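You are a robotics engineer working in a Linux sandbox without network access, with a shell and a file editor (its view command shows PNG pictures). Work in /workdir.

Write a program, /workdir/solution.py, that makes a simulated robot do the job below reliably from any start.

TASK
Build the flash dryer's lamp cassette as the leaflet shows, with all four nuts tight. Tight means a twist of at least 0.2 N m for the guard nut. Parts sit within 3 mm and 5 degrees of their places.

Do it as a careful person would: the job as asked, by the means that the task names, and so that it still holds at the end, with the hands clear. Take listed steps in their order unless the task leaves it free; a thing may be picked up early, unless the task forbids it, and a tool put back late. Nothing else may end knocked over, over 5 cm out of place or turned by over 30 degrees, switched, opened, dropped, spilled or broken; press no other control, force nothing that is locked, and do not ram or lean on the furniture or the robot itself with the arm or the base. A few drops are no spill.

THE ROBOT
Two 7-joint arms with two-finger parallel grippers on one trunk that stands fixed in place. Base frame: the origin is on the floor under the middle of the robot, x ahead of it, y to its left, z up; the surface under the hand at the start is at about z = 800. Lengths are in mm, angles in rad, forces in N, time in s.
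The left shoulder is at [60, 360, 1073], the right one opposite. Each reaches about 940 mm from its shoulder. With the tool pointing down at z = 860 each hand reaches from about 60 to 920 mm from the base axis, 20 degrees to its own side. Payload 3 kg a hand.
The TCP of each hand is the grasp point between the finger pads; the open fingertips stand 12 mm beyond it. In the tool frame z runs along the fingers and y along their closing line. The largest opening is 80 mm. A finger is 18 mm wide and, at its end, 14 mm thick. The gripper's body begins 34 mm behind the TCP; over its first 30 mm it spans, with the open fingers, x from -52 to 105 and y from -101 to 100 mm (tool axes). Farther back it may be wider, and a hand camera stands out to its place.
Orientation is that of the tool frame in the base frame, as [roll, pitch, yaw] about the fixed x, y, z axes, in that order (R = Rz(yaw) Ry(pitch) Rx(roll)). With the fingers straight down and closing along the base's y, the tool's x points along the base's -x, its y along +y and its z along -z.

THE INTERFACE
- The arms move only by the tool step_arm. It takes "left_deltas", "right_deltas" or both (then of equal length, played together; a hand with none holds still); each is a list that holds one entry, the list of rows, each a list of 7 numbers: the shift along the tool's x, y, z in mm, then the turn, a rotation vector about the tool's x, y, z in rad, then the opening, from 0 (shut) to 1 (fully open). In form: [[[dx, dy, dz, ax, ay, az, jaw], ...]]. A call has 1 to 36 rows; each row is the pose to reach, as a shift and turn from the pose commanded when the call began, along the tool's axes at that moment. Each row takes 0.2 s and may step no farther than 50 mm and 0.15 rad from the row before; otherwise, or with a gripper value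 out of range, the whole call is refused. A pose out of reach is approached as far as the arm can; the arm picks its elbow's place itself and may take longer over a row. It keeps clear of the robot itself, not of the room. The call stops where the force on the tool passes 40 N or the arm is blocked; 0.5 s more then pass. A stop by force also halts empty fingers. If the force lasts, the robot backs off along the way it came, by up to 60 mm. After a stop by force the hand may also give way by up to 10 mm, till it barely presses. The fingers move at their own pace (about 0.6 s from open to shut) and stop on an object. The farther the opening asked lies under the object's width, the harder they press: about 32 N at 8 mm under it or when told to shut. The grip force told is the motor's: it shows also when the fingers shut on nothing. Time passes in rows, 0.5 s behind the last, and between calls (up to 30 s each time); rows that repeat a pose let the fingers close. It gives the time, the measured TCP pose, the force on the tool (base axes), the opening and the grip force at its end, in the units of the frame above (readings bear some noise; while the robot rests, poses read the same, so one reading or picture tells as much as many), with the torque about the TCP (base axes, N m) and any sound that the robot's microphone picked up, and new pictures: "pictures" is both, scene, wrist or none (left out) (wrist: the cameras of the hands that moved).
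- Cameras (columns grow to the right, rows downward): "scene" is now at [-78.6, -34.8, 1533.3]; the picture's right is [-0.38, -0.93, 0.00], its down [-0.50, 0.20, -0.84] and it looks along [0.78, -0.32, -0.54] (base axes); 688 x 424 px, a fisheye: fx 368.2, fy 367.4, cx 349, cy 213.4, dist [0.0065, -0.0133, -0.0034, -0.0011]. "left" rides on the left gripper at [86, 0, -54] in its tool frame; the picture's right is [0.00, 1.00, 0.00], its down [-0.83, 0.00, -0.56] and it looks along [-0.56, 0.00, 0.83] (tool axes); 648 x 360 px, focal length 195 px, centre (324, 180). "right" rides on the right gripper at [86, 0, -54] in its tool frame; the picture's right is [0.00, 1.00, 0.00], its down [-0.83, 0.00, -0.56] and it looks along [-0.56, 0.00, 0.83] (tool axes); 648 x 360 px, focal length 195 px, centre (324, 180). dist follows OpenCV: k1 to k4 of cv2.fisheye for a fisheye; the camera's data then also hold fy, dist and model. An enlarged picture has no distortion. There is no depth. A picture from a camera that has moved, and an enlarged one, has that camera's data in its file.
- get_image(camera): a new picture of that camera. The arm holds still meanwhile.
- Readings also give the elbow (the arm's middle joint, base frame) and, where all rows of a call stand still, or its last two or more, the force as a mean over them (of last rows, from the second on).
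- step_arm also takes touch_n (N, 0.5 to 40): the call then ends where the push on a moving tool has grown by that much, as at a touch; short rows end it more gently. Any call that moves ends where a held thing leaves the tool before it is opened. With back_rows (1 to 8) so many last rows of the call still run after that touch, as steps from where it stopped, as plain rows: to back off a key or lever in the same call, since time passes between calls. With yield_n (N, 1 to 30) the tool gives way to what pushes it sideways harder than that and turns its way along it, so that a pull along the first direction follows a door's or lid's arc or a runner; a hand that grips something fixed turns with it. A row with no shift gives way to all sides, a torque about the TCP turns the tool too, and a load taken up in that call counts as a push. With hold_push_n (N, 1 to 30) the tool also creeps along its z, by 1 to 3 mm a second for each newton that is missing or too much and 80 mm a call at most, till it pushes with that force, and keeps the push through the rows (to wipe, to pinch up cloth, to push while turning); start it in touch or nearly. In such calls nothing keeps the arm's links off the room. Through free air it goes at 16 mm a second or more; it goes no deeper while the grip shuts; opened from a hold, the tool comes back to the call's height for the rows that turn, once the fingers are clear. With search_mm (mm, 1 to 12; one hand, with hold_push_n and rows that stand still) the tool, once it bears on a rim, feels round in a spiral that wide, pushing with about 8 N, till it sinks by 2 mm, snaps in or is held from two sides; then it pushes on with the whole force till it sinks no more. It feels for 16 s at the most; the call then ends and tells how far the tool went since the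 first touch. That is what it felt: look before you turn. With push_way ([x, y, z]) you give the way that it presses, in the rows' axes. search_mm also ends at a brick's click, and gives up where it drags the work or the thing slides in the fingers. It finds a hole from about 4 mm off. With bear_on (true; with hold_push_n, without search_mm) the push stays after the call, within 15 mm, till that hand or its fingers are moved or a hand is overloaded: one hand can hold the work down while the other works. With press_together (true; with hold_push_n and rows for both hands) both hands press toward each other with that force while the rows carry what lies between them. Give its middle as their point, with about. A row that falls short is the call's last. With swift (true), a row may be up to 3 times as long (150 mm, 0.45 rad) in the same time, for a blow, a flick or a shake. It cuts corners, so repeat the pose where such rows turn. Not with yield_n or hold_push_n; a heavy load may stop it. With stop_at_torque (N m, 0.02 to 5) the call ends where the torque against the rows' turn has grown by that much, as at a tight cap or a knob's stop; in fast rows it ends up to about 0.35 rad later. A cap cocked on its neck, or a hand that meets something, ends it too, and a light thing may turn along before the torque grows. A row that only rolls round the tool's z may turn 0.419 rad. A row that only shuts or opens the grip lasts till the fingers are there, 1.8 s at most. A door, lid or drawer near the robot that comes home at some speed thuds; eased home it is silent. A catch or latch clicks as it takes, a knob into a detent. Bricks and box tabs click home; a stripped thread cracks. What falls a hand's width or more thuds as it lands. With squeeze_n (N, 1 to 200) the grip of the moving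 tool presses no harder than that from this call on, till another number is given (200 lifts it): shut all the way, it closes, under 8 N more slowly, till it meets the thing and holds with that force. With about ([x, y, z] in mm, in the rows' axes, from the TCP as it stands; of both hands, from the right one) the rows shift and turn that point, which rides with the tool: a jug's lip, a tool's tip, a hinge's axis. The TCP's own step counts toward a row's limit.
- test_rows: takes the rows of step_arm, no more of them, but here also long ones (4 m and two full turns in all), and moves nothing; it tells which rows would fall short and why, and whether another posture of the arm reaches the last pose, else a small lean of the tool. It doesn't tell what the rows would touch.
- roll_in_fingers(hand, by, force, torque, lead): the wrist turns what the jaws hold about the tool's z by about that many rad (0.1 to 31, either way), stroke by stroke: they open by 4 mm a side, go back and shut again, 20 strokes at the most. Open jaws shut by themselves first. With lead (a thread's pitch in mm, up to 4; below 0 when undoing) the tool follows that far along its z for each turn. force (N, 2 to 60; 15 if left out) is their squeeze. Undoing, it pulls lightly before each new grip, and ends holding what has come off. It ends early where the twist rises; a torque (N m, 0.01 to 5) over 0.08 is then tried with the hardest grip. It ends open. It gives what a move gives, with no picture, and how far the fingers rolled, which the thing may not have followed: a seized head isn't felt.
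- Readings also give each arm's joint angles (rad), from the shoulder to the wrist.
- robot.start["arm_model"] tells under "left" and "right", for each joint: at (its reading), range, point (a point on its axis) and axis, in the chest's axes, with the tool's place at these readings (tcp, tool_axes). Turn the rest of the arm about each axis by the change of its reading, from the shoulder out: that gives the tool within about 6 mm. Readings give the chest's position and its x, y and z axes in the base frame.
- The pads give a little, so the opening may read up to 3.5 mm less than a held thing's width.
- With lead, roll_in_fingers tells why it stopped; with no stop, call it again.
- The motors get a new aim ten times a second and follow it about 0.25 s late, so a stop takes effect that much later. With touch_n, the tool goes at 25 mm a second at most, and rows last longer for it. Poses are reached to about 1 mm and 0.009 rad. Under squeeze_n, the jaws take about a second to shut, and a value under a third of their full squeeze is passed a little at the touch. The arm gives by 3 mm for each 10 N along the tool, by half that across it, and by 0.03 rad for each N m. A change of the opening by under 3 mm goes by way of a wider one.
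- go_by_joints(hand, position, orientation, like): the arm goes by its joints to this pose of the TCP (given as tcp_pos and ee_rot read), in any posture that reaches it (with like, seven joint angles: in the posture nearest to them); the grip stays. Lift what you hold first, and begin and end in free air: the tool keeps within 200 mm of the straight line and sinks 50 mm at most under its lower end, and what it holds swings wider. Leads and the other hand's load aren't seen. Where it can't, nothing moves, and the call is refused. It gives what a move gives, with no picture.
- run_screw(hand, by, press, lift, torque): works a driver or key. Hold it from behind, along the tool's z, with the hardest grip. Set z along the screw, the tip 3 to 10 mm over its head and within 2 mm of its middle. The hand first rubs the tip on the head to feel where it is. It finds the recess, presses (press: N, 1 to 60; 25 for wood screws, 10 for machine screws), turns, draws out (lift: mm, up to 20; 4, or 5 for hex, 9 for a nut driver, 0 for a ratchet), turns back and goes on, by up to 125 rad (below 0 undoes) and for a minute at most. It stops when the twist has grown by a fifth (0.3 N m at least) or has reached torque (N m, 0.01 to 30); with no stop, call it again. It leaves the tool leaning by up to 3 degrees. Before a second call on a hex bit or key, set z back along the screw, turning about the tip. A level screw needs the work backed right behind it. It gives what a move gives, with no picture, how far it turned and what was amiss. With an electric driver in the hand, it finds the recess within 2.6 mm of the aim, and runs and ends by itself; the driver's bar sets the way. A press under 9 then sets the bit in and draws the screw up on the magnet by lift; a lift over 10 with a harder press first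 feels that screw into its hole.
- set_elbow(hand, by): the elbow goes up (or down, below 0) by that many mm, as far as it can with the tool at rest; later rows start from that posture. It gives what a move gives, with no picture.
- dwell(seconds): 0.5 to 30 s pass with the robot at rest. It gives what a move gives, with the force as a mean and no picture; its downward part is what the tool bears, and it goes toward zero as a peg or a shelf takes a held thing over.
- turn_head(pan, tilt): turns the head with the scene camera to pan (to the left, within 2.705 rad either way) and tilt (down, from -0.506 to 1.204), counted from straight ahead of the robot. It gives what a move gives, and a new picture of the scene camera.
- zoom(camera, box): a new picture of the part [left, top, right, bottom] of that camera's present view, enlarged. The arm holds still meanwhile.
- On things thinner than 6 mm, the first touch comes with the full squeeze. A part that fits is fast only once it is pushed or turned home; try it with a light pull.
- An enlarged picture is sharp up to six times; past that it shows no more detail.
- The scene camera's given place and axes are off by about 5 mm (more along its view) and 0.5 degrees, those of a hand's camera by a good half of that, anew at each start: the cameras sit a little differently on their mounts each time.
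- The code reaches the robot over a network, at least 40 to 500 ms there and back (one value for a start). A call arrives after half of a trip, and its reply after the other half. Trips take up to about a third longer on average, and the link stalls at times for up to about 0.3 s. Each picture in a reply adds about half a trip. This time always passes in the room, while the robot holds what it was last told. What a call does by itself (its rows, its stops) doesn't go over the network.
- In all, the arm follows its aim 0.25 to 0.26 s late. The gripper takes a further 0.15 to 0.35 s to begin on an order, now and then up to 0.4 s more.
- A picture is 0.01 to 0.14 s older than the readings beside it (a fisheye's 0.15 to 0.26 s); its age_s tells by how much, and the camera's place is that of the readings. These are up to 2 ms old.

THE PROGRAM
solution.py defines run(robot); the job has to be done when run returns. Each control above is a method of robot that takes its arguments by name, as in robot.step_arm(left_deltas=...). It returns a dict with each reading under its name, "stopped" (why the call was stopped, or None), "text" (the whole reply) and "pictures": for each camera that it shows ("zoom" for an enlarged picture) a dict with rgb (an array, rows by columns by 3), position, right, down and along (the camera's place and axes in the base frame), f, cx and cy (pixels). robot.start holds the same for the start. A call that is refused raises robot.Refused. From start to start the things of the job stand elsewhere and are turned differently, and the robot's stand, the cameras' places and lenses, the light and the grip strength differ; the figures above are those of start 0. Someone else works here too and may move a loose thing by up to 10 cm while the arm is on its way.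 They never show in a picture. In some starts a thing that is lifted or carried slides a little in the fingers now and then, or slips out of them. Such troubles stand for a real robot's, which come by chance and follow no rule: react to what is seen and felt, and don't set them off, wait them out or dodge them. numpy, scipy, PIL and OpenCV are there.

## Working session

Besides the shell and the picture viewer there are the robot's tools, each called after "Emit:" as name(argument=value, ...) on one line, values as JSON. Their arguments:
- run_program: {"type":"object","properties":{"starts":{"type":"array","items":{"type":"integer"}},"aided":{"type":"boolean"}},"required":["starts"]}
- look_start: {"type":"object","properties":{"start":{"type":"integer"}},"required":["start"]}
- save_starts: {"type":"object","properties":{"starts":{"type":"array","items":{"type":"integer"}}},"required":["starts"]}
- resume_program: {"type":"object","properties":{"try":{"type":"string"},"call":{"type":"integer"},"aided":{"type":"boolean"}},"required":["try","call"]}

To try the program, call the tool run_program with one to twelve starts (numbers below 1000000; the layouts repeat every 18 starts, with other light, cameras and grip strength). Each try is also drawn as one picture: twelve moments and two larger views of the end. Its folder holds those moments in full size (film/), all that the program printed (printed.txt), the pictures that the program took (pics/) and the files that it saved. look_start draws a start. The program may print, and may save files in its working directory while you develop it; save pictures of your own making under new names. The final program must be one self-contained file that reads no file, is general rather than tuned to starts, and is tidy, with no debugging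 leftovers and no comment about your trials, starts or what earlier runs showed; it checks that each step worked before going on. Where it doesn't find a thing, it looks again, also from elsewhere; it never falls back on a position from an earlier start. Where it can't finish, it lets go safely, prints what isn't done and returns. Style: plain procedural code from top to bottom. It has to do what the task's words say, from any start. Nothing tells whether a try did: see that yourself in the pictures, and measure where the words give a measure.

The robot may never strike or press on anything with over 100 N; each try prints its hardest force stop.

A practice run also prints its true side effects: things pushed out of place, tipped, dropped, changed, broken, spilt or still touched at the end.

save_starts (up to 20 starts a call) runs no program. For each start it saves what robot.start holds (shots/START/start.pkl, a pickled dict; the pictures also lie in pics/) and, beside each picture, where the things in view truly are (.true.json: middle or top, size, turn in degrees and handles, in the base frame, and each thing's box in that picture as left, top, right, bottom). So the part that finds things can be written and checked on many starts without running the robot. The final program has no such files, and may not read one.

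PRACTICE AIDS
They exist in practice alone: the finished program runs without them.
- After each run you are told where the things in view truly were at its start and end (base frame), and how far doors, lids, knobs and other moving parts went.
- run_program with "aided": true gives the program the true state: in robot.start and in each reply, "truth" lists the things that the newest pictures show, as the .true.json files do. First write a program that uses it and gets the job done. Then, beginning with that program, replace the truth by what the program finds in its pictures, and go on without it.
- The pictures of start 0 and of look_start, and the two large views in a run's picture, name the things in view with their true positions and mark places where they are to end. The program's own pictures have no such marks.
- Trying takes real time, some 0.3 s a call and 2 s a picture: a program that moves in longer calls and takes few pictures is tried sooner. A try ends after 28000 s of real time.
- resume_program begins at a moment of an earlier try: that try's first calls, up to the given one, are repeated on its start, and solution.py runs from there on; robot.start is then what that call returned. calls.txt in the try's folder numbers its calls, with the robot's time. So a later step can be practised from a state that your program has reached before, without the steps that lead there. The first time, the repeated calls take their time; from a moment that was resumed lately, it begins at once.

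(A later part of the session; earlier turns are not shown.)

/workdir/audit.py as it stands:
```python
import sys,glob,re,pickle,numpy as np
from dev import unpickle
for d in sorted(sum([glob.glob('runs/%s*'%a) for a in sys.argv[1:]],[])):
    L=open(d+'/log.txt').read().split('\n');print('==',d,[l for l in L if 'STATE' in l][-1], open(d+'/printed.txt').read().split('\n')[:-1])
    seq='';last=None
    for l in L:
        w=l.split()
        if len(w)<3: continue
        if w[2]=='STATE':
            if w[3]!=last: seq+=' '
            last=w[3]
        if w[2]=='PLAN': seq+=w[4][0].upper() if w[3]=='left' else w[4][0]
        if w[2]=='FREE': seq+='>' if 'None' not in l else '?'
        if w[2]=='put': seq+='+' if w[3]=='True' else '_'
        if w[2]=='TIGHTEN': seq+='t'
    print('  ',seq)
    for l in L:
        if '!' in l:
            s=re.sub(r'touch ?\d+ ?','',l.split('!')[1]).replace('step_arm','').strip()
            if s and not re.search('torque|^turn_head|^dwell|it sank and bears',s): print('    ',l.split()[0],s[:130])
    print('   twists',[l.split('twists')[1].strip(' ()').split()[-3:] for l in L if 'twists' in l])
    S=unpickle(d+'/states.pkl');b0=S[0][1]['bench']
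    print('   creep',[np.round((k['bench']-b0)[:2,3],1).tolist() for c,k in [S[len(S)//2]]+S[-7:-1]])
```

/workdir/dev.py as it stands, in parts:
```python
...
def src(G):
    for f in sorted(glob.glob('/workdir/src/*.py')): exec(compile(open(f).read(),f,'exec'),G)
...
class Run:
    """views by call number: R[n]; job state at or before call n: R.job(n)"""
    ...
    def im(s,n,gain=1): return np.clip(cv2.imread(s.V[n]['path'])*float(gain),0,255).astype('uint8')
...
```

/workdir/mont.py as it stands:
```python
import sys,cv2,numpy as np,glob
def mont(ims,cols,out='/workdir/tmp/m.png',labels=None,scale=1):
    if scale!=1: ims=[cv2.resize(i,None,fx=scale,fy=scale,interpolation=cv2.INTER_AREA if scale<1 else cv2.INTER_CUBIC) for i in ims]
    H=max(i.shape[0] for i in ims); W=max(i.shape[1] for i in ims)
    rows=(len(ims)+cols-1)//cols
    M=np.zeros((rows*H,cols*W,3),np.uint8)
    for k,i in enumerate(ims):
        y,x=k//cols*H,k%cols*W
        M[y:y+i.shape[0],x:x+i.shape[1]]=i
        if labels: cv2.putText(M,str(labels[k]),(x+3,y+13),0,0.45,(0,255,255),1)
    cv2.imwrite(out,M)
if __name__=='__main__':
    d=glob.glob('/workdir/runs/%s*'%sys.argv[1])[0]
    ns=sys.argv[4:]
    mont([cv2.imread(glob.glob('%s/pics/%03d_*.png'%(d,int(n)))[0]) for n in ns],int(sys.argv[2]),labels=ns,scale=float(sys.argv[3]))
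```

Emit:
run_program(starts=[21,24,26,27,28,29,31])

```text
start 21: the program ran to its end; ended at 1415 s after 802 calls; force stops 0; side effects: none; picture: runs/025_start21/film.png
truly, at the start (base frame, mm): lamp saddle middle [667.0, 235.0, 824.0], turned 133.0 degrees; lamp saddle middle [486.0, 235.0, 810.0], turned 139.0 degrees; lamp saddle middle [533.0, 39.0, 824.0], turned 24.0 degrees; lamp saddle middle [875.0, 141.0, 812.0], turned 103.0 degrees; lamp saddle middle [491.0, 108.0, 812.0], turned 0.0 degrees; lamp saddle middle [825.0, -42.0, 824.0], turned 21.0 degrees; lamp saddle middle [525.0, -4.0, 824.0], turned -32.0 degrees; lamp saddle middle [808.0, -173.0, 824.0], turned 12.0 degrees; quartz lamp middle [716.0, 180.0, 829.0], turned -90.0 degrees; quartz lamp middle [754.0, 180.0, 829.0], turned -90.0 degrees; quartz lamp middle [792.0, 180.0, 829.0], turned -90.0 degrees; quartz lamp middle [613.0, 364.0, 806.0], turned 164.0 degrees; keeper bar middle [547.0, 180.0, 825.0], turned -90.0 degrees; keeper bar middle [547.0, -340.0, 825.0], turned -90.0 degrees; lamp guard middle [734.0, -351.0, 822.0], turned -67.0 degrees; guard nut middle [524.0, -94.0, 820.0], turned -71.0 degrees
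truly, at the end (base frame, mm): lamp saddle middle [693.0, 9.0, 832.0], turned -90.0 degrees; lamp saddle middle [617.0, -167.0, 832.0], turned -90.0 degrees; lamp saddle middle [656.0, 8.0, 832.0], turned 90.0 degrees; lamp saddle middle [618.0, 9.0, 832.0], turned -90.0 degrees; lamp saddle middle [693.0, -167.0, 832.0], turned -90.0 degrees; lamp saddle middle [656.0, -167.0, 832.0], turned -90.0 degrees; lamp saddle middle [731.0, 8.0, 832.0], turned 90.0 degrees; lamp saddle middle [731.0, -168.0, 832.0], turned -90.0 degrees; quartz lamp middle [694.0, -80.0, 838.0], turned -90.0 degrees; quartz lamp middle [656.0, -80.0, 838.0], turned -90.0 degrees; quartz lamp middle [731.0, -81.0, 838.0], turned -90.0 degrees; quartz lamp middle [618.0, -80.0, 838.0], turned 90.0 degrees; keeper bar middle [675.0, 8.0, 849.0], turned 0.0 degrees; keeper bar middle [674.0, -168.0, 849.0], turned 180.0 degrees; lamp guard middle [674.0, -79.0, 864.0], turned -90.0 degrees; guard nut middle [762.0, 8.0, 870.0], turned 77.0 degrees
a saddle slipped out of the fingers
a nut slipped out of the fingers
a nut slipped out of the fingers
4 of 4 nuts are tight

start 24: the program ran to its end; ended at 1385 s after 765 calls; force stops 0; side effects: none; picture: runs/025_start24/film.png
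truly, at the start (base frame, mm): lamp saddle middle [690.0, 410.0, 812.0], turned -21.0 degrees; lamp saddle middle [684.0, 175.0, 824.0], turned 10.0 degrees; lamp saddle middle [536.0, -38.0, 824.0], turned -47.0 degrees; lamp saddle middle [592.0, 383.0, 812.0], turned -158.0 degrees; lamp saddle middle [540.0, 93.0, 824.0], turned -160.0 degrees; lamp saddle middle [721.0, 359.0, 824.0], turned 152.0 degrees; lamp saddle middle [600.0, 301.0, 824.0], turned 82.0 degrees; lamp saddle middle [853.0, 93.0, 824.0], turned 145.0 degrees; quartz lamp middle [716.0, 230.0, 829.0], turned -90.0 degrees; quartz lamp middle [754.0, 230.0, 829.0], turned -90.0 degrees; quartz lamp middle [792.0, 230.0, 829.0], turned -90.0 degrees; quartz lamp middle [830.0, 230.0, 829.0], turned -90.0 degrees; keeper bar middle [547.0, 230.0, 825.0], turned -90.0 degrees; keeper bar middle [547.0, -290.0, 825.0], turned -90.0 degrees; lamp guard middle [745.0, -290.0, 822.0], turned -90.0 degrees; guard nut middle [825.0, -24.0, 820.0], turned 179.0 degrees
truly, at the end (base frame, mm): lamp saddle middle [692.0, 57.0, 832.0], turned 90.0 degrees; lamp saddle middle [615.0, -119.0, 832.0], turned 90.0 degrees; lamp saddle middle [691.0, -119.0, 832.0], turned 90.0 degrees; lamp saddle middle [616.0, 57.0, 832.0], turned -90.0 degrees; lamp saddle middle [729.0, -119.0, 832.0], turned -90.0 degrees; lamp saddle middle [654.0, 57.0, 832.0], turned -90.0 degrees; lamp saddle middle [730.0, 56.0, 832.0], turned 90.0 degrees; lamp saddle middle [653.0, -119.0, 832.0], turned -90.0 degrees; quartz lamp middle [729.0, -32.0, 838.0], turned -90.0 degrees; quartz lamp middle [692.0, -31.0, 838.0], turned -90.0 degrees; quartz lamp middle [653.0, -32.0, 838.0], turned -91.0 degrees; quartz lamp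 middle [615.0, -32.0, 838.0], turned -90.0 degrees; keeper bar middle [672.0, 57.0, 849.0], turned 0.0 degrees; keeper bar middle [671.0, -120.0, 849.0], turned 0.0 degrees; lamp guard middle [672.0, -31.0, 864.0], turned -90.0 degrees; guard nut middle [760.0, -119.0, 870.0], turned 100.0 degrees
4 of 4 nuts are tight

start 26: the program ran to its end; ended at 1443 s after 791 calls; force stops 0; side effects: none; picture: runs/025_start26/film.png
truly, at the start (base frame, mm): lamp saddle middle [745.0, 61.0, 824.0], turned 175.0 degrees; lamp saddle middle [923.0, 121.0, 812.0], turned 146.0 degrees; lamp saddle middle [668.0, 176.0, 824.0], turned 157.0 degrees; lamp saddle middle [489.0, 28.0, 812.0], turned -120.0 degrees; lamp saddle middle [640.0, 245.0, 824.0], turned 159.0 degrees; lamp saddle middle [873.0, 113.0, 812.0], turned 152.0 degrees; lamp saddle middle [600.0, 66.0, 824.0], turned 92.0 degrees; lamp saddle middle [681.0, 51.0, 824.0], turned -17.0 degrees; quartz lamp middle [716.0, 130.0, 829.0], turned -90.0 degrees; quartz lamp middle [838.0, -84.0, 818.0], turned 87.0 degrees; quartz lamp middle [792.0, 130.0, 829.0], turned -90.0 degrees; quartz lamp middle [830.0, 130.0, 829.0], turned -90.0 degrees; keeper bar middle [547.0, 130.0, 825.0], turned -90.0 degrees; keeper bar middle [547.0, -390.0, 825.0], turned -90.0 degrees; lamp guard middle [729.0, -461.0, 822.0], turned -2.0 degrees; guard nut middle [694.0, -286.0, 820.0], turned -88.0 degrees
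truly, at the end (base frame, mm): lamp saddle middle [618.0, -218.0, 832.0], turned 90.0 degrees; lamp saddle middle [656.0, -218.0, 832.0], turned -90.0 degrees; lamp saddle middle [732.0, -42.0, 832.0], turned -90.0 degrees; lamp saddle middle [732.0, -218.0, 832.0], turned 90.0 degrees; lamp saddle middle [694.0, -43.0, 832.0], turned -90.0 degrees; lamp saddle middle [694.0, -218.0, 832.0], turned -90.0 degrees; lamp saddle middle [656.0, -43.0, 832.0], turned 90.0 degrees; lamp saddle middle [618.0, -42.0, 832.0], turned -90.0 degrees; quartz lamp middle [656.0, -131.0, 838.0], turned -90.0 degrees; quartz lamp middle [617.0, -130.0, 838.0], turned 90.0 degrees; quartz lamp middle [731.0, -131.0, 838.0], turned -90.0 degrees; quartz lamp middle [694.0, -131.0, 838.0], turned -90.0 degrees; keeper bar middle [675.0, -42.0, 849.0], turned -180.0 degrees; keeper bar middle [675.0, -219.0, 849.0], turned -180.0 degrees; lamp guard middle [675.0, -130.0, 864.0], turned 90.0 degrees; guard nut middle [586.0, -218.0, 870.0], turned -68.0 degrees
4 of 4 nuts are tight

start 27: the program ran to its end; ended at 1678 s after 881 calls; force stops 0; side effects: none; picture: runs/025_start27/film.png
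truly, at the start (base frame, mm): lamp saddle middle [564.0, 296.0, 812.0], turned 158.0 degrees; lamp saddle middle [591.0, 151.0, 824.0], turned -178.0 degrees; lamp saddle middle [499.0, 181.0, 818.0], turned -45.0 degrees; lamp saddle middle [836.0, 154.0, 824.0], turned 86.0 degrees; lamp saddle middle [608.0, 39.0, 824.0], turned -26.0 degrees; lamp saddle middle [667.0, 300.0, 812.0], turned 27.0 degrees; lamp saddle middle [498.0, 279.0, 812.0], turned -140.0 degrees; lamp saddle middle [881.0, 57.0, 812.0], turned -79.0 degrees; quartz lamp middle [716.0, 130.0, 829.0], turned -90.0 degrees; quartz lamp middle [754.0, 130.0, 829.0], turned -90.0 degrees; quartz lamp middle [792.0, 130.0, 829.0], turned -90.0 degrees; quartz lamp middle [821.0, -125.0, 818.0], turned -84.0 degrees; keeper bar middle [547.0, 130.0, 825.0], turned -90.0 degrees; keeper bar middle [547.0, -390.0, 825.0], turned -90.0 degrees; lamp guard middle [745.0, -390.0, 822.0], turned -90.0 degrees; guard nut middle [847.0, -261.0, 820.0], turned 18.0 degrees
truly, at the end (base frame, mm): lamp saddle middle [618.0, -43.0, 832.0], turned -90.0 degrees; lamp saddle middle [694.0, -43.0, 832.0], turned 90.0 degrees; lamp saddle middle [732.0, -218.0, 832.0], turned 90.0 degrees; lamp saddle middle [656.0, -218.0, 832.0], turned 90.0 degrees; lamp saddle middle [732.0, -43.0, 832.0], turned -90.0 degrees; lamp saddle middle [656.0, -43.0, 832.0], turned 90.0 degrees; lamp saddle middle [693.0, -219.0, 832.0], turned 90.0 degrees; lamp saddle middle [617.0, -218.0, 832.0], turned -90.0 degrees; quartz lamp middle [694.0, -131.0, 838.0], turned -90.0 degrees; quartz lamp middle [656.0, -131.0, 838.0], turned -90.0 degrees; quartz lamp middle [732.0, -131.0, 838.0], turned -90.0 degrees; quartz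 lamp middle [618.0, -130.0, 838.0], turned -90.0 degrees; keeper bar middle [675.0, -43.0, 849.0], turned 180.0 degrees; keeper bar middle [674.0, -219.0, 849.0], turned 180.0 degrees; lamp guard middle [675.0, -131.0, 864.0], turned -90.0 degrees; guard nut middle [587.0, -43.0, 870.0], turned 134.0 degrees
a saddle slipped out of the fingers
a bar slipped out of the fingers
a nut slipped out of the fingers
4 of 4 nuts are tight

start 28: the program ran to its end; ended at 1371 s after 797 calls; force stops 0; side effects: none; picture: runs/025_start28/film.png
truly, at the start (base frame, mm): lamp saddle middle [652.0, 133.0, 824.0], turned -8.0 degrees; lamp saddle middle [832.0, 13.0, 824.0], turned 58.0 degrees; lamp saddle middle [787.0, 337.0, 810.0], turned -89.0 degrees; lamp saddle middle [631.0, 70.0, 824.0], turned -104.0 degrees; lamp saddle middle [499.0, 204.0, 812.0], turned 2.0 degrees; lamp saddle middle [588.0, 228.0, 824.0], turned 178.0 degrees; lamp saddle middle [593.0, 347.0, 812.0], turned -85.0 degrees; lamp saddle middle [684.0, 338.0, 812.0], turned 3.0 degrees; quartz lamp middle [716.0, 180.0, 829.0], turned -90.0 degrees; quartz lamp middle [754.0, 180.0, 829.0], turned -90.0 degrees; quartz lamp middle [792.0, 180.0, 829.0], turned -90.0 degrees; quartz lamp middle [867.0, 266.0, 806.0], turned 91.0 degrees; keeper bar middle [547.0, 180.0, 825.0], turned -90.0 degrees; keeper bar middle [547.0, -340.0, 825.0], turned -90.0 degrees; lamp guard middle [785.0, -345.0, 822.0], turned -177.0 degrees; guard nut middle [518.0, 4.0, 820.0], turned 162.0 degrees
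truly, at the end (base frame, mm): lamp saddle middle [732.0, 7.0, 832.0], turned 91.0 degrees; lamp saddle middle [617.0, 7.0, 832.0], turned -90.0 degrees; lamp saddle middle [618.0, -169.0, 832.0], turned -90.0 degrees; lamp saddle middle [656.0, 7.0, 832.0], turned -90.0 degrees; lamp saddle middle [694.0, -169.0, 832.0], turned -90.0 degrees; lamp saddle middle [732.0, -169.0, 832.0], turned 90.0 degrees; lamp saddle middle [694.0, 7.0, 832.0], turned -90.0 degrees; lamp saddle middle [656.0, -169.0, 832.0], turned 91.0 degrees; quartz lamp middle [656.0, -82.0, 838.0], turned -90.0 degrees; quartz lamp middle [694.0, -82.0, 838.0], turned -90.0 degrees; quartz lamp middle [732.0, -82.0, 838.0], turned -90.0 degrees; quartz lamp middle [618.0, -82.0, 838.0], turned 90.0 degrees; keeper bar middle [675.0, 7.0, 849.0], turned 0.0 degrees; keeper bar middle [675.0, -170.0, 849.0], turned -180.0 degrees; lamp guard middle [676.0, -82.0, 864.0], turned -90.0 degrees; guard nut middle [763.0, 7.0, 870.0], turned 167.0 degrees
4 of 4 nuts are tight

start 29: the program ran to its end; ended at 1277 s after 720 calls; force stops 0; side effects: none; picture: runs/025_start29/film.png
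truly, at the start (base frame, mm): lamp saddle middle [559.0, 407.0, 824.0], turned -174.0 degrees; lamp saddle middle [814.0, 96.0, 824.0], turned 35.0 degrees; lamp saddle middle [892.0, 324.0, 812.0], turned -102.0 degrees; lamp saddle middle [524.0, 116.0, 824.0], turned -122.0 degrees; lamp saddle middle [601.0, 170.0, 824.0], turned 134.0 degrees; lamp saddle middle [669.0, 230.0, 824.0], turned -41.0 degrees; lamp saddle middle [812.0, 51.0, 824.0], turned -88.0 degrees; lamp saddle middle [537.0, -21.0, 824.0], turned -73.0 degrees; quartz lamp middle [716.0, 280.0, 829.0], turned -90.0 degrees; quartz lamp middle [769.0, 456.0, 806.0], turned -1.0 degrees; quartz lamp middle [792.0, 280.0, 829.0], turned -90.0 degrees; quartz lamp middle [830.0, 280.0, 829.0], turned -90.0 degrees; keeper bar middle [547.0, 280.0, 825.0], turned -90.0 degrees; keeper bar middle [547.0, -240.0, 825.0], turned -90.0 degrees; lamp guard middle [797.0, -321.0, 822.0], turned 11.0 degrees; guard nut middle [619.0, -189.0, 820.0], turned 112.0 degrees
truly, at the end (base frame, mm): lamp saddle middle [693.0, 107.0, 832.0], turned -90.0 degrees; lamp saddle middle [731.0, -69.0, 832.0], turned 90.0 degrees; lamp saddle middle [617.0, -69.0, 832.0], turned 90.0 degrees; lamp saddle middle [731.0, 107.0, 832.0], turned -90.0 degrees; lamp saddle middle [655.0, 107.0, 832.0], turned -90.0 degrees; lamp saddle middle [617.0, 107.0, 832.0], turned 90.0 degrees; lamp saddle middle [655.0, -69.0, 832.0], turned -90.0 degrees; lamp saddle middle [693.0, -69.0, 832.0], turned 90.0 degrees; quartz lamp middle [731.0, 19.0, 838.0], turned -90.0 degrees; quartz lamp middle [617.0, 18.0, 838.0], turned -90.0 degrees; quartz lamp middle [693.0, 18.0, 838.0], turned -90.0 degrees; quartz lamp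 middle [655.0, 19.0, 838.0], turned -90.0 degrees; keeper bar middle [674.0, -69.0, 849.0], turned 0.0 degrees; keeper bar middle [674.0, 107.0, 849.0], turned 0.0 degrees; lamp guard middle [674.0, 19.0, 864.0], turned 90.0 degrees; guard nut middle [762.0, 107.0, 870.0], turned 113.0 degrees
a lamp slipped out of the fingers
a nut slipped out of the fingers
4 of 4 nuts are tight

start 31: the program ran to its end; ended at 1222 s after 753 calls; force stops 0; side effects: none; picture: runs/025_start31/film.png
truly, at the start (base frame, mm): lamp saddle middle [606.0, 137.0, 824.0], turned 9.0 degrees; lamp saddle middle [601.0, 392.0, 812.0], turned 26.0 degrees; lamp saddle middle [625.0, 414.0, 812.0], turned -49.0 degrees; lamp saddle middle [872.0, 258.0, 812.0], turned 131.0 degrees; lamp saddle middle [498.0, 293.0, 817.0], turned -71.0 degrees; lamp saddle middle [671.0, 333.0, 824.0], turned 135.0 degrees; lamp saddle middle [527.0, -121.0, 824.0], turned -91.0 degrees; lamp saddle middle [489.0, 75.0, 810.0], turned -155.0 degrees; quartz lamp middle [716.0, 230.0, 829.0], turned -90.0 degrees; quartz lamp middle [754.0, 230.0, 829.0], turned -90.0 degrees; quartz lamp middle [792.0, 230.0, 829.0], turned -90.0 degrees; quartz lamp middle [830.0, 230.0, 829.0], turned -90.0 degrees; keeper bar middle [547.0, 230.0, 825.0], turned -90.0 degrees; keeper bar middle [547.0, -290.0, 825.0], turned -90.0 degrees; lamp guard middle [745.0, -290.0, 822.0], turned -90.0 degrees; guard nut middle [686.0, -430.0, 812.0], turned 131.0 degrees
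truly, at the end (base frame, mm): lamp saddle middle [733.0, 57.0, 832.0], turned 90.0 degrees; lamp saddle middle [656.0, -118.0, 832.0], turned 90.0 degrees; lamp saddle middle [695.0, 58.0, 832.0], turned -90.0 degrees; lamp saddle middle [694.0, -118.0, 832.0], turned 90.0 degrees; lamp saddle middle [732.0, -118.0, 832.0], turned 90.0 degrees; lamp saddle middle [618.0, 58.0, 832.0], turned 90.0 degrees; lamp saddle middle [657.0, 58.0, 832.0], turned -90.0 degrees; lamp saddle middle [618.0, -118.0, 832.0], turned -90.0 degrees; quartz lamp middle [732.0, -31.0, 838.0], turned -90.0 degrees; quartz lamp middle [694.0, -31.0, 838.0], turned -90.0 degrees; quartz lamp middle [657.0, -30.0, 838.0], turned -90.0 degrees; quartz lamp middle [618.0, -31.0, 838.0], turned -90.0 degrees; keeper bar middle [675.0, 58.0, 849.0], turned 0.0 degrees; keeper bar middle [675.0, -119.0, 849.0], turned 0.0 degrees; lamp guard middle [675.0, -30.0, 864.0], turned -90.0 degrees; guard nut middle [587.0, 58.0, 870.0], turned -58.0 degrees
4 of 4 nuts are tight
```

```bash
cd /workdir; sed -i "s/'torque|^turn_head|^dwell'/'torque|^turn_head|^dwell|it sank and bears'/" audit.py; python3 audit.py 025 | cut -c1-200
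```

```text
== runs/025_start21 802 1412 STATE 0 open; real 1802 cpu 81 mem 408 ['a saddle slipped out of the fingers', 'a nut slipped out of the fingers', 'a nut slipped out of the fingers', '4 of 4 nuts are tig
    S+ S+ S+ S+ s+ s+ s+s+ s_s+ L+ L+ L+ L+ B+ b+ g+ N+ n+n+ n+n+ n_n__n+ tttt
     166 stopped in row 9 (right hand): the held thing left the tool; the commanded pose is now the measured one
     437 stopped in row 10 (right hand): the held thing left the tool; the commanded pose is now the measured one
     479 stopped in row 9 (right hand): the held thing left the tool; the commanded pose is now the measured one
   twists [['0.21', '0.35', '0.39'], ['0.22', '0.34', '0.43'], ['0.27', '0.32', '0.37'], ['0.21', '0.35', '0.48']]
   creep [[-0.2, 0.3], [-0.9, -1.5], [-0.0, -0.3], [-0.2, 0.4], [-0.9, 0.1], [-0.5, 0.7], [-0.6, 1.0]]
== runs/025_start24 765 1382 STATE 0 open; real 1774 cpu 73 mem 417 ['4 of 4 nuts are tight']
    S+ S+ S+ S+ S+ S+ S__S+ S_S+ L+ L+ L+ L+ B+ B+ g+ n+ n+ nn+ n_n+ tttt
   twists [['0.26', '0.40', '0.41'], ['0.31', '0.28', '0.42'], ['0.21', '0.35', '0.41'], ['0.28', '0.29', '0.50']]
   creep [[-0.0, -0.1], [-0.1, 0.2], [-0.5, 0.2], [-1.1, -0.2], [-1.0, -0.1], [-2.5, -0.6], [-3.0, -0.9]]
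== runs/025_start26 791 1440 STATE 0 open; real 1806 cpu 88 mem 419 ['4 of 4 nuts are tight']
    S+ S+ S+ S_S+ s+ S_s+ S_s+ L__S+ L+ L+ L+ l+ b+ b+ g+ n+ n+ n+ n_n+ tttt
     158 right hand out of reach, approached as far as the arm can: row 18 (row 18: joint 1, 6 at its end (1 is at the shoulder); short by 
     159 right hand out of reach, approached as far as the arm can: row 1 (row 1: joint 1, 6 at its end (1 is at the shoulder); short by 12
     160 right hand out of reach, approached as far as the arm can: row 3 (row 3: joint 1, 6 at its end (1 is at the shoulder); short by 10
     161 right hand out of reach, approached as far as the arm can: row 1 (row 1: joint 1, 6 at its end (1 is at the shoulder); short by 12
     162 right hand out of reach, approached as far as the arm can: row 3 (row 3: joint 1, 6 at its end (1 is at the shoulder); short by 9.
     163 right hand out of reach, approached as far as the arm can: row 1 (row 1: joint 1, 6 at its end (1 is at the shoulder); short by 13
     164 right hand out of reach, approached as far as the arm can: row 3 (row 3: joint 1, 6 at its end (1 is at the shoulder); short by 10
     165 right hand out of reach, approached as far as the arm can: row 1 (row 1: joint 1, 5, 6 at its end (1 is at the shoulder); short by
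   twists [['0.34', '0.40', '0.46'], ['0.29', '0.39', '0.41'], ['0.33', '0.20', '0.44'], ['0.29', '0.33', '0.36']]
   creep [[-0.0, 0.4], [0.4, 0.1], [0.3, -0.1], [0.5, 0.4], [-0.5, 0.1], [-0.0, 0.6], [-0.3, 0.2]]
== runs/025_start27 881 1675 STATE 0 open; real 2005 cpu 109 mem 425 ['a saddle slipped out of the fingers', 'a bar slipped out of the fingers', 'a nut slipped out of the fingers', '4 of 4 nuts are ti
    s+ s+ S+ S+ s_s+ S+S+ S_S_s+ S_S_s+ L+ L+ L+ l+ b+ b+b+ g+ n+ n+n+ n_n+ n_n_n+ tttt
     175 stopped in row 12 (left hand): the held thing left the tool; the commanded pose is now the measured one
     438 stopped in row 11 (right hand): the held thing left the tool; the commanded pose is now the measured one
     537 stopped in row 12 (right hand): the held thing left the tool; the commanded pose is now the measured one
   twists [['0.31', '0.28', '0.45'], ['0.27', '0.28', '0.45'], ['0.33', '0.43', '0.38'], ['0.33', '0.39', '0.34']]
   creep [[-1.1, -0.2], [-0.1, -0.5], [-1.3, -0.5], [-1.5, -0.9], [-1.1, -0.4], [-0.8, -0.7], [-1.5, -0.5]]
== runs/025_start28 797 1369 STATE 0 open; real 1783 cpu 89 mem 398 ['4 of 4 nuts are tight']
    S+ S+ S+ S+ s+ s+ S_S+ SS_S+ L+ L+ L+ L+_L+ B+ b+ g+ N+ n+ n+ n_n+ tttt
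     535 right hand out of reach, approached as far as the arm can: row 15 (row 15: joint 5, 6 at its end (1 is at the shoulder); short by 
     536 right hand out of reach, approached as far as the arm can: row 1 (row 1: joint 5, 6 at its end (1 is at the shoulder); short by 11
     537 right hand out of reach, approached as far as the arm can: row 3 (row 3: joint 5, 6 at its end (1 is at the shoulder); short by 23
     538 right hand out of reach, approached as far as the arm can: row 1 (row 1: joint 5, 6 at its end (1 is at the shoulder); short by 12
     539 right hand out of reach, approached as far as the arm can: row 3 (row 3: joint 5, 6 at its end (1 is at the shoulder); short by 22
     540 right hand out of reach, approached as far as the arm can: row 1 (row 1: joint 5, 6 at its end (1 is at the shoulder); short by 12
     541 right hand out of reach, approached as far as the arm can: row 3 (row 3: joint 5, 6 at its end (1 is at the shoulder); short by 23
     542 right hand out of reach, approached as far as the arm can: row 1 (row 1: joint 5, 6 at its end (1 is at the shoulder); short by 12
   twists [['0.24', '0.30', '0.40'], ['0.38', '0.37', '0.31'], ['0.30', '0.26', '0.42'], ['0.23', '0.38', '0.34']]
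   creep [[-0.2, 0.5], [-0.5, -1.9], [-0.4, -1.9], [-0.4, -0.6], [-0.8, -1.4], [-0.7, -0.8], [-0.3, -0.7]]
== runs/025_start29 720 1274 STATE 0 open; real 1692 cpu 67 mem 402 ['a lamp slipped out of the fingers', 'a nut slipped out of the fingers', '4 of 4 nuts are tight']
    S+ S+ S+ S+ S+ S+ S+ S+ L+ L+ L+ L+L+ B+ B+ g+ N+ n+n+ n+ n+ tttt
     274 stopped in row 16 (left hand): the held thing left the tool; the commanded pose is now the measured one
     421 stopped in row 15 (right hand): the held thing left the tool; the commanded pose is now the measured one
   twists [['0.25', '0.42', '0.41'], ['0.20', '0.30', '0.45'], ['0.28', '0.35', '0.46'], ['0.39', '0.40', '0.55']]
   creep [[-0.5, 0.0], [-0.8, -1.6], [-1.1, -0.9], [-1.4, -0.7], [-1.1, -0.7], [-0.9, -0.8], [-1.3, -0.5]]
== runs/025_start31 753 1221 STATE 0 open; real 1727 cpu 80 mem 395 ['4 of 4 nuts are tight']
    S+ S+ Ss+ S+ S+ S+ S_S+ S_S+ L+ L+ L+ L+ B+ B+ g+ N+ n+ n+ n+ tttt
     379 the left tool went since the first touch: [-1.7, -0.2, -0.2]
   twists [['0.37', '0.34', '0.33'], ['0.22', '0.38', '0.34'], ['0.30', '0.38', '0.27'], ['0.19', '0.35', '0.40']]
   creep [[0.4, 0.2], [-0.4, -1.7], [-0.4, -0.7], [-0.1, -0.2], [-0.4, -0.9], [-0.1, -0.4], [0.1, -0.6]]
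```

```bash
cd /workdir && lg(){ awk -v a=$2 -v b=$3 '$1>=a && $1<=b' runs/$1/log.txt | grep -v "there?\|rests\|refit\|bench" | sed 's/out of reach, approached as far as the arm can: //; s/(1 is at the shoulder)//' | cut -c1-210; }; lg 025_start26 150 172; echo; lg 025_start28 512 546
```

```text
152 300   grip <-0.3 -0.1 7.1 y90.0 t140.1> -> <-0.2 -0.1 7.0 y90.1 t140.2> (0.81 0.76 0.66)
154 304     ! step_arm touch 3 
154 304   short (0.32 0.17 0.33) (0.10 -0.80 1.80)
154 304   short (0.32 0.17 0.33) (0.10 -0.80 1.80)
157 307 STATE 14 open; real 305 cpu 41 mem 419
157 307 PLAN left saddle <872.5 112.2 811.6 y152.3 t0.4> <870.1 112.4 818.1 y-3.8 t159.8> 46.38 False 9.85
158 313     ! step_arm right hand row 18 (row 18: joint 1, 6 at its end ; short by 19.0 mm and 0.105 ra
158 313   travel right <380.0 -640.0 1080.0 y180.0 t180.0> at (878 899 941 982 1024 1066) q (-2.86 -0.26 2.60 2.01 -2.74 -0.57 1.00) (217 -358 1359)
159 314     ! step_arm right hand row 1 (row 1: joint 1, 6 at its end ; short by 12.0 mm and 0.07 rad)
160 315     ! step_arm right hand row 3 (row 3: joint 1, 6 at its end ; short by 10.0 mm and 0.052 rad)
160 315   travel right <380.0 -640.0 1080.0 y180.0 t180.0> at (968 989 1017 1045 1073) q (-2.83 -0.25 2.56 2.03 -2.75 -0.57 1.05) (209 -360 1362)
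161 316     ! step_arm right hand row 1 (row 1: joint 1, 6 at its end ; short by 12.0 mm and 0.07 rad)
162 318     ! step_arm right hand row 3 (row 3: joint 1, 6 at its end ; short by 9.0 mm and 0.052 rad)
162 318   travel right <380.0 -640.0 1080.0 y180.0 t180.0> at (970 991 1018 1045 1073) q (-2.81 -0.23 2.53 2.05 -2.76 -0.57 1.11) (208 -360 1365)
163 319     ! step_arm right hand row 1 (row 1: joint 1, 6 at its end ; short by 13.0 mm and 0.07 rad)
164 320     ! step_arm right hand row 3 (row 3: joint 1, 6 at its end ; short by 10.0 mm and 0.052 rad)
164 320   travel right <380.0 -640.0 1080.0 y180.0 t180.0> at (973 994 1023 1051 1080) q (-2.84 -0.20 2.56 2.06 -2.81 -0.57 1.20) (196 -363 1368)
165 321     ! step_arm right hand row 1 (row 1: joint 1, 5, 6 at its end ; short by 14.0 mm and 0.07 ra
167 334   travel left <870.1 112.4 918.1 y-3.8 t159.8> at (1079 1052 1018 985 951 918) q (0.12 1.07 0.35 0.94 -0.50 0.87 -2.69) (369 294 1157)
169 338   travel left <870.9 112.7 869.5 y-3.8 t159.8> at (918 918 885 869 869) q (0.12 1.12 0.34 0.96 -0.52 0.79 -2.67) (375 292 1142)
170 338  replan (<871.0 113.3 818.1 y-15.2 t160.0> <-0.0 0.0 7.0 y180.0 t160.0> 35.19 False 9.36)
171 341   travel left <871.0 113.3 869.5 y-15.2 t160.0> at (869 869 869) q (0.06 1.13 0.41 0.99 -0.51 0.76 -2.90) (377 306 1140)

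512 859     ! step_arm the right tool went since the first touch: [-1.3, 1.0, -0.7] stopped in row 2 (right hand): it sank and bears again, or is held from two sides; the commanded pose is now the measured one
513 862   nut off (-1.14 0.92 4.81) (-5.10 -1.00 4.50)
514 864     ! step_arm touch 3 
515 865     ! step_arm touch 2 
515 865   pull (0.00 -0.10 0.00) (-2.30 0.00 -1.60)
518 868 STATE 1 open; real 1143 cpu 83 mem 398
518 868 PLAN right nut <530.9 -484.1 812.7 y3.2 t87.5> <531.2 -489.2 815.7 y93.2 t137.5> 40.00 False 9.70
519 874   travel right <531.2 -489.2 915.7 y93.2 t137.5> at (916 916 916 916 916 916) q (-0.50 0.28 0.02 2.16 0.66 1.23 0.64) (206 -438 1351)
521 877   travel right <531.0 -489.7 869.8 y93.2 t137.5> at (916 916 883 869 869) q (-0.50 0.37 0.03 2.16 0.69 1.15 0.58) (227 -452 1337)
522 877  replan (<531.2 -491.0 817.2 y93.3 t140.0> <1.9 0.0 7.6 y180.0 t130.0> 40.00 False 10.11)
524 881   at part (-0.17 0.06 0.17) (-0.10 1.30 0.70)
525 882   holding 24.40 26 23.50 (-0.20 0.00 0.10)
526 884  put False <564.5 172.9 821.9 y45.0 t15.0> 7.79
528 895   travel right <562.9 171.3 843.9 y-135.0 t145.0> at (840 842 847 850 848 842) q (0.53 1.05 0.65 1.22 2.02 -0.57 -2.36) (302 -163 1172)
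530 895   grip <2.1 0.0 6.9 y180.0 t130.0> -> <2.2 -0.0 7.1 y-180.0 t130.1> (0.70 0.64 0.54)
531 898     ! step_arm touch 4 
531 898   aside (-0.51 -0.08 -0.06)
534 901 STATE 1 open; real 1181 cpu 85 mem 398
534 901 PLAN right nut <562.8 171.2 819.8 y36.7 t0.0> <562.8 171.2 826.3 y-93.3 t180.0> 40.00 True 0.01
535 906     ! step_arm right hand row 15 (row 15: joint 5, 6 at its end ; short by 22.0 mm and 0.035 ra
535 906   travel right <380.0 -640.0 1080.0 y180.0 t180.0> at (890 894 940 987 1033 1080) q (-0.83 0.30 1.23 2.17 2.87 -0.57 -3.00) (199 -395 1368)
536 906     ! step_arm right hand row 1 (row 1: joint 5, 6 at its end ; short by 11.0 mm and 0.052 rad)
537 908     ! step_arm right hand row 3 (row 3: joint 5, 6 at its end ; short by 23.0 mm and 0.035 rad)
537 908   travel right <380.0 -640.0 1080.0 y180.0 t180.0> at (964 982 1009 1035 1062 1080) q (-0.92 0.28 1.30 2.19 2.88 -0.57 -3.02) (188 -397 1368)
538 909     ! step_arm right hand row 1 (row 1: joint 5, 6 at its end ; short by 12.0 mm and 0.052 rad)
539 910     ! step_arm right hand row 3 (row 3: joint 5, 6 at its end ; short by 22.0 mm and 0.035 rad)
539 910   travel right <380.0 -640.0 1080.0 y180.0 t180.0> at (970 987 1012 1037 1063 1080) q (-1.06 0.27 1.42 2.22 2.88 -0.56 -3.03) (176 -405 1376)
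540 912     ! step_arm right hand row 1 (row 1: joint 5, 6 at its end ; short by 12.0 mm and 0.052 rad)
541 913     ! step_arm right hand row 3 (row 3: joint 5, 6 at its end ; short by 23.0 mm and 0.035 rad)
541 913   travel right <380.0 -640.0 1080.0 y180.0 t180.0> at (975 992 1019 1045 1071) q (-1.18 0.26 1.51 2.25 2.88 -0.57 -3.05) (172 -408 1378)
542 914     ! step_arm right hand row 1 (row 1: joint 5, 6 at its end ; short by 12.0 mm and 0.052 rad)
544 925   travel right <562.8 171.2 926.3 y-93.3 t180.0> at (1079 1054 1022 990 958 926) q (0.38 0.83 0.61 1.35 -0.48 1.12 -0.46) (300 -210 1237)
546 928   travel right <562.8 171.2 869.8 y-93.3 t180.0> at (925 925 893 869 869) q (0.40 0.90 0.57 1.38 -0.52 1.02 -0.44) (310 -207 1215)
```

```bash
cd /workdir && cat > lg <<'E'
#!/bin/bash
awk -v a=$2 -v b=$3 '$1>=a && $1<=b' /workdir/runs/$1/log.txt | grep -v "${4:-there?\|rests\|refit\|bench}" | sed 's/out of reach, approached as far as the arm can: //; s/(1 is at the shoulder)//; s/stopped in row 2 .*it sank and bears.*/sank/; s/ at ([0-9 ]*) q/ q/' | cut -c1-170
E
chmod +x lg; for r in 21 24 26 28; do grep -h " put \|STATE" runs/025_start$r/log.txt | awk -v r=$r '$3=="put"{ if(p) print r, p, $1; p=$1} $3=="STATE"{p=0}' | while read r a b; do ./lg 025_start$r $((a-4)) $((b+6)); echo; done; done
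```

```text
536 922  replan (<585.6 161.0 827.8 y-51.3 t145.0> <2.0 0.0 5.4 y180.0 t125.0> 40.00 False 12.80)
538 926   at part (-0.06 0.52 0.09) (-0.20 0.20 0.60)
539 927   holding 26.20 26 26.90 (-0.10 0.30 -0.50)
540 928  put False <563.9 173.1 822.4 y45.0 t20.0> 8.23
541 934   travel right <563.1 172.3 843.8 y-135.0 t145.0> q (0.64 0.76 0.09 1.78 -0.89 0.00 0.78) (279 -191 1248)
543 934   grip <2.6 0.0 5.7 y180.0 t125.0> -> <3.8 0.1 5.0 y180.0 t123.6> (0.39 0.39 0.34)
543 934  put False <563.9 173.1 822.6 y45.0 t21.4> 8.37
544 937   travel right <564.2 173.2 843.8 y-135.0 t145.0> q (0.65 0.76 0.07 1.77 -0.89 0.00 0.79) (277 -189 1244)
546 937   grip <3.8 0.1 5.0 y180.0 t123.6> -> <4.3 0.2 4.3 y180.0 t123.8> (0.41 0.37 0.32)
547 940     ! step_arm touch 4 
547 940   aside (-1.08 0.66 0.62)

162 320   travel left <852.1 94.2 869.2 y144.8 t165.0> q (0.20 1.10 0.22 0.94 -0.14 0.86 -0.27) (370 281 1145)
164 323   at part (-0.35 -0.28 -0.09) (0.30 -0.10 0.40)
165 325   holding 23.90 24 27.70 (0.70 0.80 -1.10)
166 326  put False <610.4 144.5 824.1 y-60.0 t5.0> 5.93
167 331   travel left <609.7 145.8 844.5 y120.0 t170.0> q (-0.09 0.47 0.43 2.17 -0.18 0.41 -0.60) (276 347 1321)
169 331   grip <-0.3 0.0 6.7 y180.0 t165.0> -> <-11.9 -0.3 0.5 y179.8 t165.3> (0.22 0.33 0.21)
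170 334     ! step_arm touch 2 
170 334   aside (0.76 -0.21 15.92)
170 334  put False <610.3 144.9 824.1 y-60.0 t5.0> 5.93
171 336   travel left <609.6 146.2 844.5 y120.0 t170.0> q (-0.09 0.47 0.43 2.17 -0.18 0.42 -0.61) (274 345 1318)
173 336   grip <-0.3 0.0 6.7 y180.0 t165.0> -> <2.0 0.2 16.7 y-179.9 t166.6> (0.33 0.48 0.31)
174 338     ! step_arm touch 2 
174 338   aside (-0.85 -0.43 5.19)

255 524  replan (<715.6 129.9 835.2 y90.0 t180.0> <-0.0 0.0 7.0 y180.0 t180.0> 27.00 False 8.07)
257 528   at part (-0.58 0.36 0.42) (1.40 0.60 -0.30)
258 530   holding 12.30 13 19.30 (0.90 -0.20 0.60)
259 531  put False <629.5 119.8 817.7 y-75.0 t0.0> 5.91
260 534   travel left <629.3 120.3 838.6 y105.0 t180.0> q (0.45 0.54 -0.05 1.95 0.04 0.64 -0.93) (272 262 1301)
262 534   grip <-0.6 0.0 7.0 y180.0 t180.0> -> <0.5 0.0 4.8 y179.8 t179.7> (0.81 0.68 0.62)
262 534  put False <629.7 119.8 818.1 y-74.8 t0.3> 5.91
263 537   travel left <629.8 119.3 837.4 y105.0 t180.0> q (0.45 0.54 -0.05 1.96 0.04 0.65 -0.94) (272 262 1301)
265 537   grip <0.5 0.0 4.8 y179.8 t179.7> -> <0.6 -0.0 4.5 y179.9 t179.8> (0.80 0.75 0.65)
266 540     ! step_arm touch 4 
266 540   aside (-0.23 0.33 2.51)

322 562  replan (<865.8 331.8 814.5 y90.6 t177.5> <-66.0 0.0 8.5 y180.0 t180.0> 27.00 True 9.09)
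324 566   at part (0.27 -0.23 -0.76) (0.50 -0.30 -0.90)
325 567   holding 11.90 13 24.00 (0.20 -0.60 0.90)
326 569  put True <617.9 -80.6 837.6 y-89.8 t0.0> 0.00
327 576   travel left <617.7 -14.8 876.0 y90.2 t180.0> q (0.28 0.64 0.35 1.72 -0.28 0.84 -0.81) (290 264 1281)
329 576   grip <-65.9 0.0 7.8 y180.0 t180.0> -> <-67.0 -0.4 9.8 y-179.8 t179.6> (0.75 0.69 0.59)
329 576  put False <629.8 170.2 818.6 y-60.2 t0.4> 6.86
330 582   travel left <596.6 228.4 842.2 y120.0 t180.0> q (0.02 0.40 0.22 2.20 -0.15 0.56 -0.71) (256 340 1332)
332 582   grip <-67.0 -0.4 9.8 y-179.8 t179.6> -> <-66.4 -0.4 12.4 y-179.8 t177.3> (0.70 0.65 0.56)
333 584   aside (0.86 0.01 -1.72)
```

```bash
cd /workdir && ./lg 025_start24 155 190 "there?\|bench" | grep -v travel | head -40; python3 - <<'E'
from dev import *
src(globals())
R=Run(globals(),'025_start24');Q=Run(globals(),'025_start21')
mont([R.im(n) for n in (161,168,169,173,177)]+[Q.im(543)],3,scale=.66)
E
```

```text
156 301   refit saddle <694.3 -118.5 831.2 y-90.1 t0.0> -> <694.5 -118.7 830.9 y-90.2 t0.3> 45.79
156 301 STATE 13 open; real 297 cpu 32 mem 353
156 301 PLAN left saddle <852.7 92.4 823.5 y145.2 t1.1> <847.3 87.5 831.4 y-136.5 t159.2> 38.19 True 5.60
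159 311   refit saddle <852.7 92.4 823.5 y145.2 t1.1> -> <854.8 94.3 821.3 y144.7 t0.7> 35.82
159 311   rests <853.4 93.2 823.2 y145.0 t0.0> True False 47.08
161 314   refit saddle <853.4 93.2 823.2 y145.0 t0.0> -> <853.5 93.2 823.1 y145.0 t1.0> 96.96
161 314   rests <853.5 93.1 823.2 y144.8 t0.0> True False 98.94
161 314  replan (<852.1 94.2 830.0 y144.8 t165.0> <0.0 0.0 7.0 y180.0 t165.0> 38.00 False 6.69)
164 323   at part (-0.35 -0.28 -0.09) (0.30 -0.10 0.40)
165 325   holding 23.90 24 27.70 (0.70 0.80 -1.10)
166 326  put False <610.4 144.5 824.1 y-60.0 t5.0> 5.93
169 331   grip <-0.3 0.0 6.7 y180.0 t165.0> -> <-11.9 -0.3 0.5 y179.8 t165.3> (0.22 0.33 0.21)
170 334     ! step_arm touch 2 
170 334   aside (0.76 -0.21 15.92)
170 334  put False <610.3 144.9 824.1 y-60.0 t5.0> 5.93
173 336   grip <-0.3 0.0 6.7 y180.0 t165.0> -> <2.0 0.2 16.7 y-179.9 t166.6> (0.33 0.48 0.31)
174 338     ! step_arm touch 2 
174 338   aside (-0.85 -0.43 5.19)
177 341   refit saddle <609.7 146.8 823.2 y-60.0 t0.0> -> <611.8 143.5 822.9 y-60.5 t0.8> 45.36
177 341   rests <611.6 143.7 823.2 y-60.7 t0.0> True False 45.50
177 341 STATE 13 open; real 346 cpu 35 mem 353
177 341 PLAN left saddle <611.6 143.7 823.2 y-60.7 t0.0> <611.6 143.7 830.2 y29.3 t180.0> 34.00 True 0.09
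179 347   refit saddle <611.6 143.7 823.2 y-60.7 t0.0> -> <610.9 143.6 822.6 y-60.0 t0.5> 48.23
179 347   rests <611.2 143.8 823.2 y-60.1 t0.0> True False 46.78
181 350   refit saddle <611.2 143.8 823.2 y-60.1 t0.0> -> <611.2 143.8 823.0 y-60.1 t0.9> 102
181 350   rests <611.2 143.8 823.2 y-60.1 t0.0> True False 95.74
181 350  replan (<611.2 143.8 830.2 y29.9 t180.0> <0.0 0.0 7.0 y90.0 t180.0> 34.00 True 0.09)
183 354   at part (0.10 -0.10 -0.42) (0.70 0.00 0.90)
184 355   holding 19.50 20 27.70 (-0.40 0.10 0.20)
185 356  put True <656.1 -117.1 831.2 y89.9 t0.0> 0.06
188 363   grip <-0.0 0.0 6.6 y90.0 t180.0> -> <0.0 0.0 6.7 y90.0 t178.9> (0.84 0.79 0.70)
```

View /workdir/tmp/m.png

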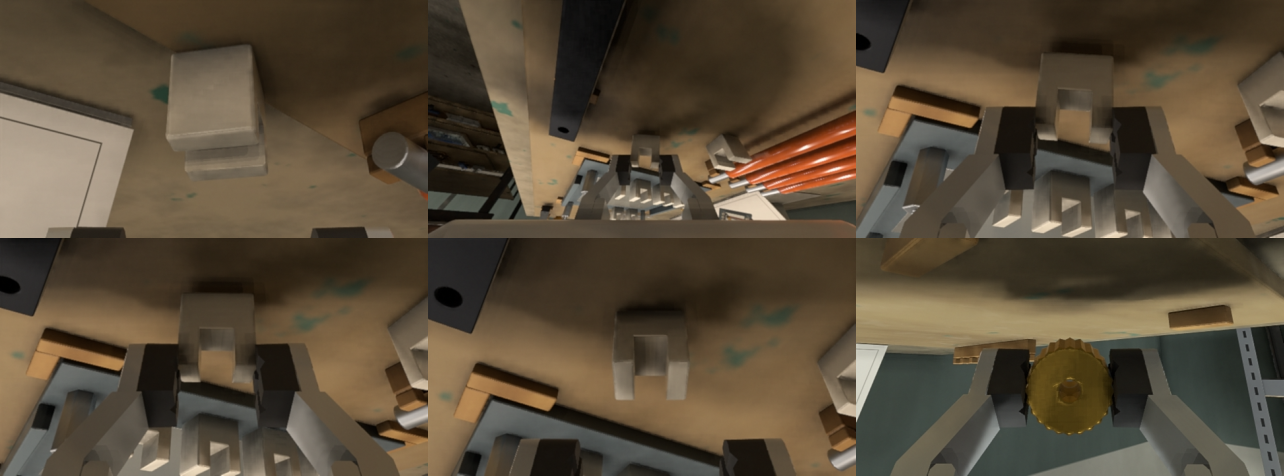

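```bash
cd /workdir && grep "TIGHTEN\|stroke\|bench" runs/025_start24/log.txt | awk '/TIGHTEN/{f=1} f' | cut -c1-140
```

```text
534 927 TIGHTEN right <586.9 58.2 882.0 y50.0 t180.0> 5.06
536 935   bench (-0.63 -0.42 0.00) -4.20 (0.66 311)
539 943   stroke False 5.06 <585.8 58.7 880.6 y120.0 t179.9> (-0.03 0.01 -0.04) (-2.60 0.20 0.30) 17.00
544 954   stroke False 5.07 <586.7 56.5 880.4 y119.8 t179.8> (0.03 0.02 -0.01) (-3.50 0.00 1.30) 14.20
549 965   stroke False 5.06 <586.3 57.1 879.3 y119.7 t179.9> (0.00 0.03 0.02) (4.30 0.80 -0.80) 22.20
554 976   stroke False 5.07 <586.3 57.4 878.7 y119.5 t179.9> (0.02 -0.01 0.01) (-0.90 -4.00 0.50) 15.00
559 987   stroke False 5.07 <586.2 57.7 876.7 y119.2 t179.8> (0.04 0.07 -0.04) (0.50 -3.50 -0.90) 19.30
564 998   stroke False 5.06 <586.6 57.1 878.3 y119.2 t179.7> (-0.05 0.01 0.04) (-5.30 1.00 2.40) 14.20
569 1010   stroke False 5.06 <586.2 57.8 875.4 y119.7 t179.8> (0.05 -0.01 -0.01) (0.80 1.30 -2.50) 21.70
574 1019   stroke True 0.30 <586.4 57.4 876.1 y32.4 t179.9> (-0.22 -0.16 -0.06) (-1.00 -1.10 -0.30) 14.10
585 1033   stroke True 0.47 <586.6 57.8 876.7 y22.6 t179.8> (0.30 0.00 0.41) (-2.70 -3.10 0.10) 27.90
587 1036 TIGHTEN right <761.5 -119.0 881.9 y30.0 t180.0> 5.06
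589 1040   bench (0.10 0.08 0.00) -3.75 (0.73 429)
592 1048   stroke False 5.06 <759.4 -122.9 882.7 y99.9 t179.7> (0.00 -0.11 0.00) (6.40 -2.60 0.50) 14.10
597 1060   stroke False 5.06 <760.5 -120.3 879.2 y99.4 t179.7> (-0.01 0.01 -0.03) (-6.10 -4.40 2.50) 12.80
602 1072   stroke False 5.07 <760.2 -119.6 879.2 y99.4 t179.7> (0.04 0.02 0.02) (-4.10 0.60 -0.80) 16.30
607 1083   stroke False 5.07 <760.4 -120.1 878.4 y99.4 t179.6> (-0.01 -0.04 0.02) (-3.00 -0.90 0.50) 13.70
612 1096   stroke False 5.06 <760.6 -120.3 877.6 y100.0 t179.7> (-0.01 -0.05 0.06) (-8.70 -4.20 0.70) 17.90
617 1108   stroke False 5.06 <760.0 -118.0 877.0 y99.7 t179.6> (0.03 0.00 -0.02) (-7.40 1.00 0.40) 13.30
622 1120   stroke False 5.06 <760.7 -121.4 875.9 y99.4 t179.7> (0.06 -0.07 -0.03) (-9.80 -7.10 0.60) 15.50
627 1129   stroke True 1.17 <761.7 -120.6 876.0 y-37.9 t179.7> (0.03 -0.13 -0.05) (-0.80 0.40 0.40) 14.50
642 1147   stroke True 0.75 <760.3 -120.1 875.8 y-13.6 t179.6> (0.26 -0.20 0.42) (1.70 -2.80 0.70) 27.60
644 1150 TIGHTEN right <585.6 -118.2 882.0 y30.0 t180.0> 5.06
646 1153   bench (-1.48 -0.51 0.00) -3.98 (0.71 193)
649 1161   stroke False 5.07 <583.6 -119.7 880.0 y99.7 t179.9> (-0.06 0.01 0.00) (0.20 -3.70 2.70) 22.20
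654 1172   stroke False 5.07 <583.3 -118.3 881.4 y99.7 t179.9> (-0.02 -0.01 -0.02) (-0.30 -2.80 0.20) 15.40
659 1184   stroke False 5.06 <583.3 -117.9 879.0 y99.5 t179.6> (-0.07 -0.02 0.01) (0.60 0.50 -0.20) 19.20
664 1195   stroke False 5.07 <583.5 -118.7 879.2 y99.4 t180.0> (-0.06 0.00 -0.04) (-0.30 -1.70 0.90) 14.70
669 1205   stroke False 5.05 <583.8 -118.6 878.1 y99.8 t180.0> (0.00 -0.02 0.02) (-6.80 -1.30 3.40) 19.40
674 1216   stroke False 5.07 <583.8 -118.8 877.1 y99.3 t179.6> (-0.03 0.01 0.00) (0.30 5.30 -0.10) 14.40
679 1228   stroke False 5.06 <583.8 -119.1 876.7 y99.9 t179.7> (-0.01 0.14 0.06) (-4.60 -1.00 1.00) 19.40
684 1236   stroke True 0.21 <584.8 -119.3 876.8 y17.4 t179.9> (0.16 -0.01 0.14) (-0.70 -3.30 -0.20) 14.60
693 1248   stroke True 0.33 <584.1 -119.3 876.2 y10.6 t179.9> (0.15 0.01 0.41) (3.80 0.10 -0.40) 28.10
695 1253 TIGHTEN left <760.8 56.6 882.0 y-100.0 t180.0> 5.06
699 1268   bench (-0.44 -0.30 0.00) -4.10 (0.78 219)
702 1276   stroke False 5.06 <761.8 55.3 882.4 y-29.7 t179.6> (0.02 -0.04 -0.02) (-7.10 1.90 2.70) 21.90
707 1287   stroke False 5.06 <760.8 56.1 880.6 y-30.5 t180.0> (-0.03 -0.06 -0.02) (3.40 -1.60 0.10) 15.10
712 1298   stroke False 5.06 <760.3 56.3 880.2 y-30.8 t179.8> (0.04 0.01 0.04) (0.80 -0.60 0.60) 19.80
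717 1309   stroke False 5.07 <760.2 56.5 878.3 y-30.8 t179.9> (0.10 0.01 0.02) (-3.40 -0.60 -0.10) 14.70
722 1320   stroke False 5.06 <760.4 56.1 877.7 y-30.7 t179.8> (0.00 -0.02 -0.06) (3.10 0.20 1.60) 21.80
727 1331   stroke False 5.06 <760.8 56.1 876.1 y-30.7 t179.8> (0.01 -0.02 -0.03) (-1.40 0.80 3.10) 15.00
732 1342   stroke False 5.06 <761.0 56.2 875.8 y-30.6 t179.9> (0.03 0.01 0.00) (4.00 -0.90 0.40) 18.00
737 1351   stroke True 0.10 <760.4 56.4 876.7 y-106.3 t179.9> (-0.01 0.04 0.02) (0.40 -2.10 -1.30) 16.60
754 1371   stroke True 0.90 <760.1 56.3 876.4 y-151.7 t179.9> (-0.21 0.02 0.50) (0.70 -0.80 0.60) 27.90
```

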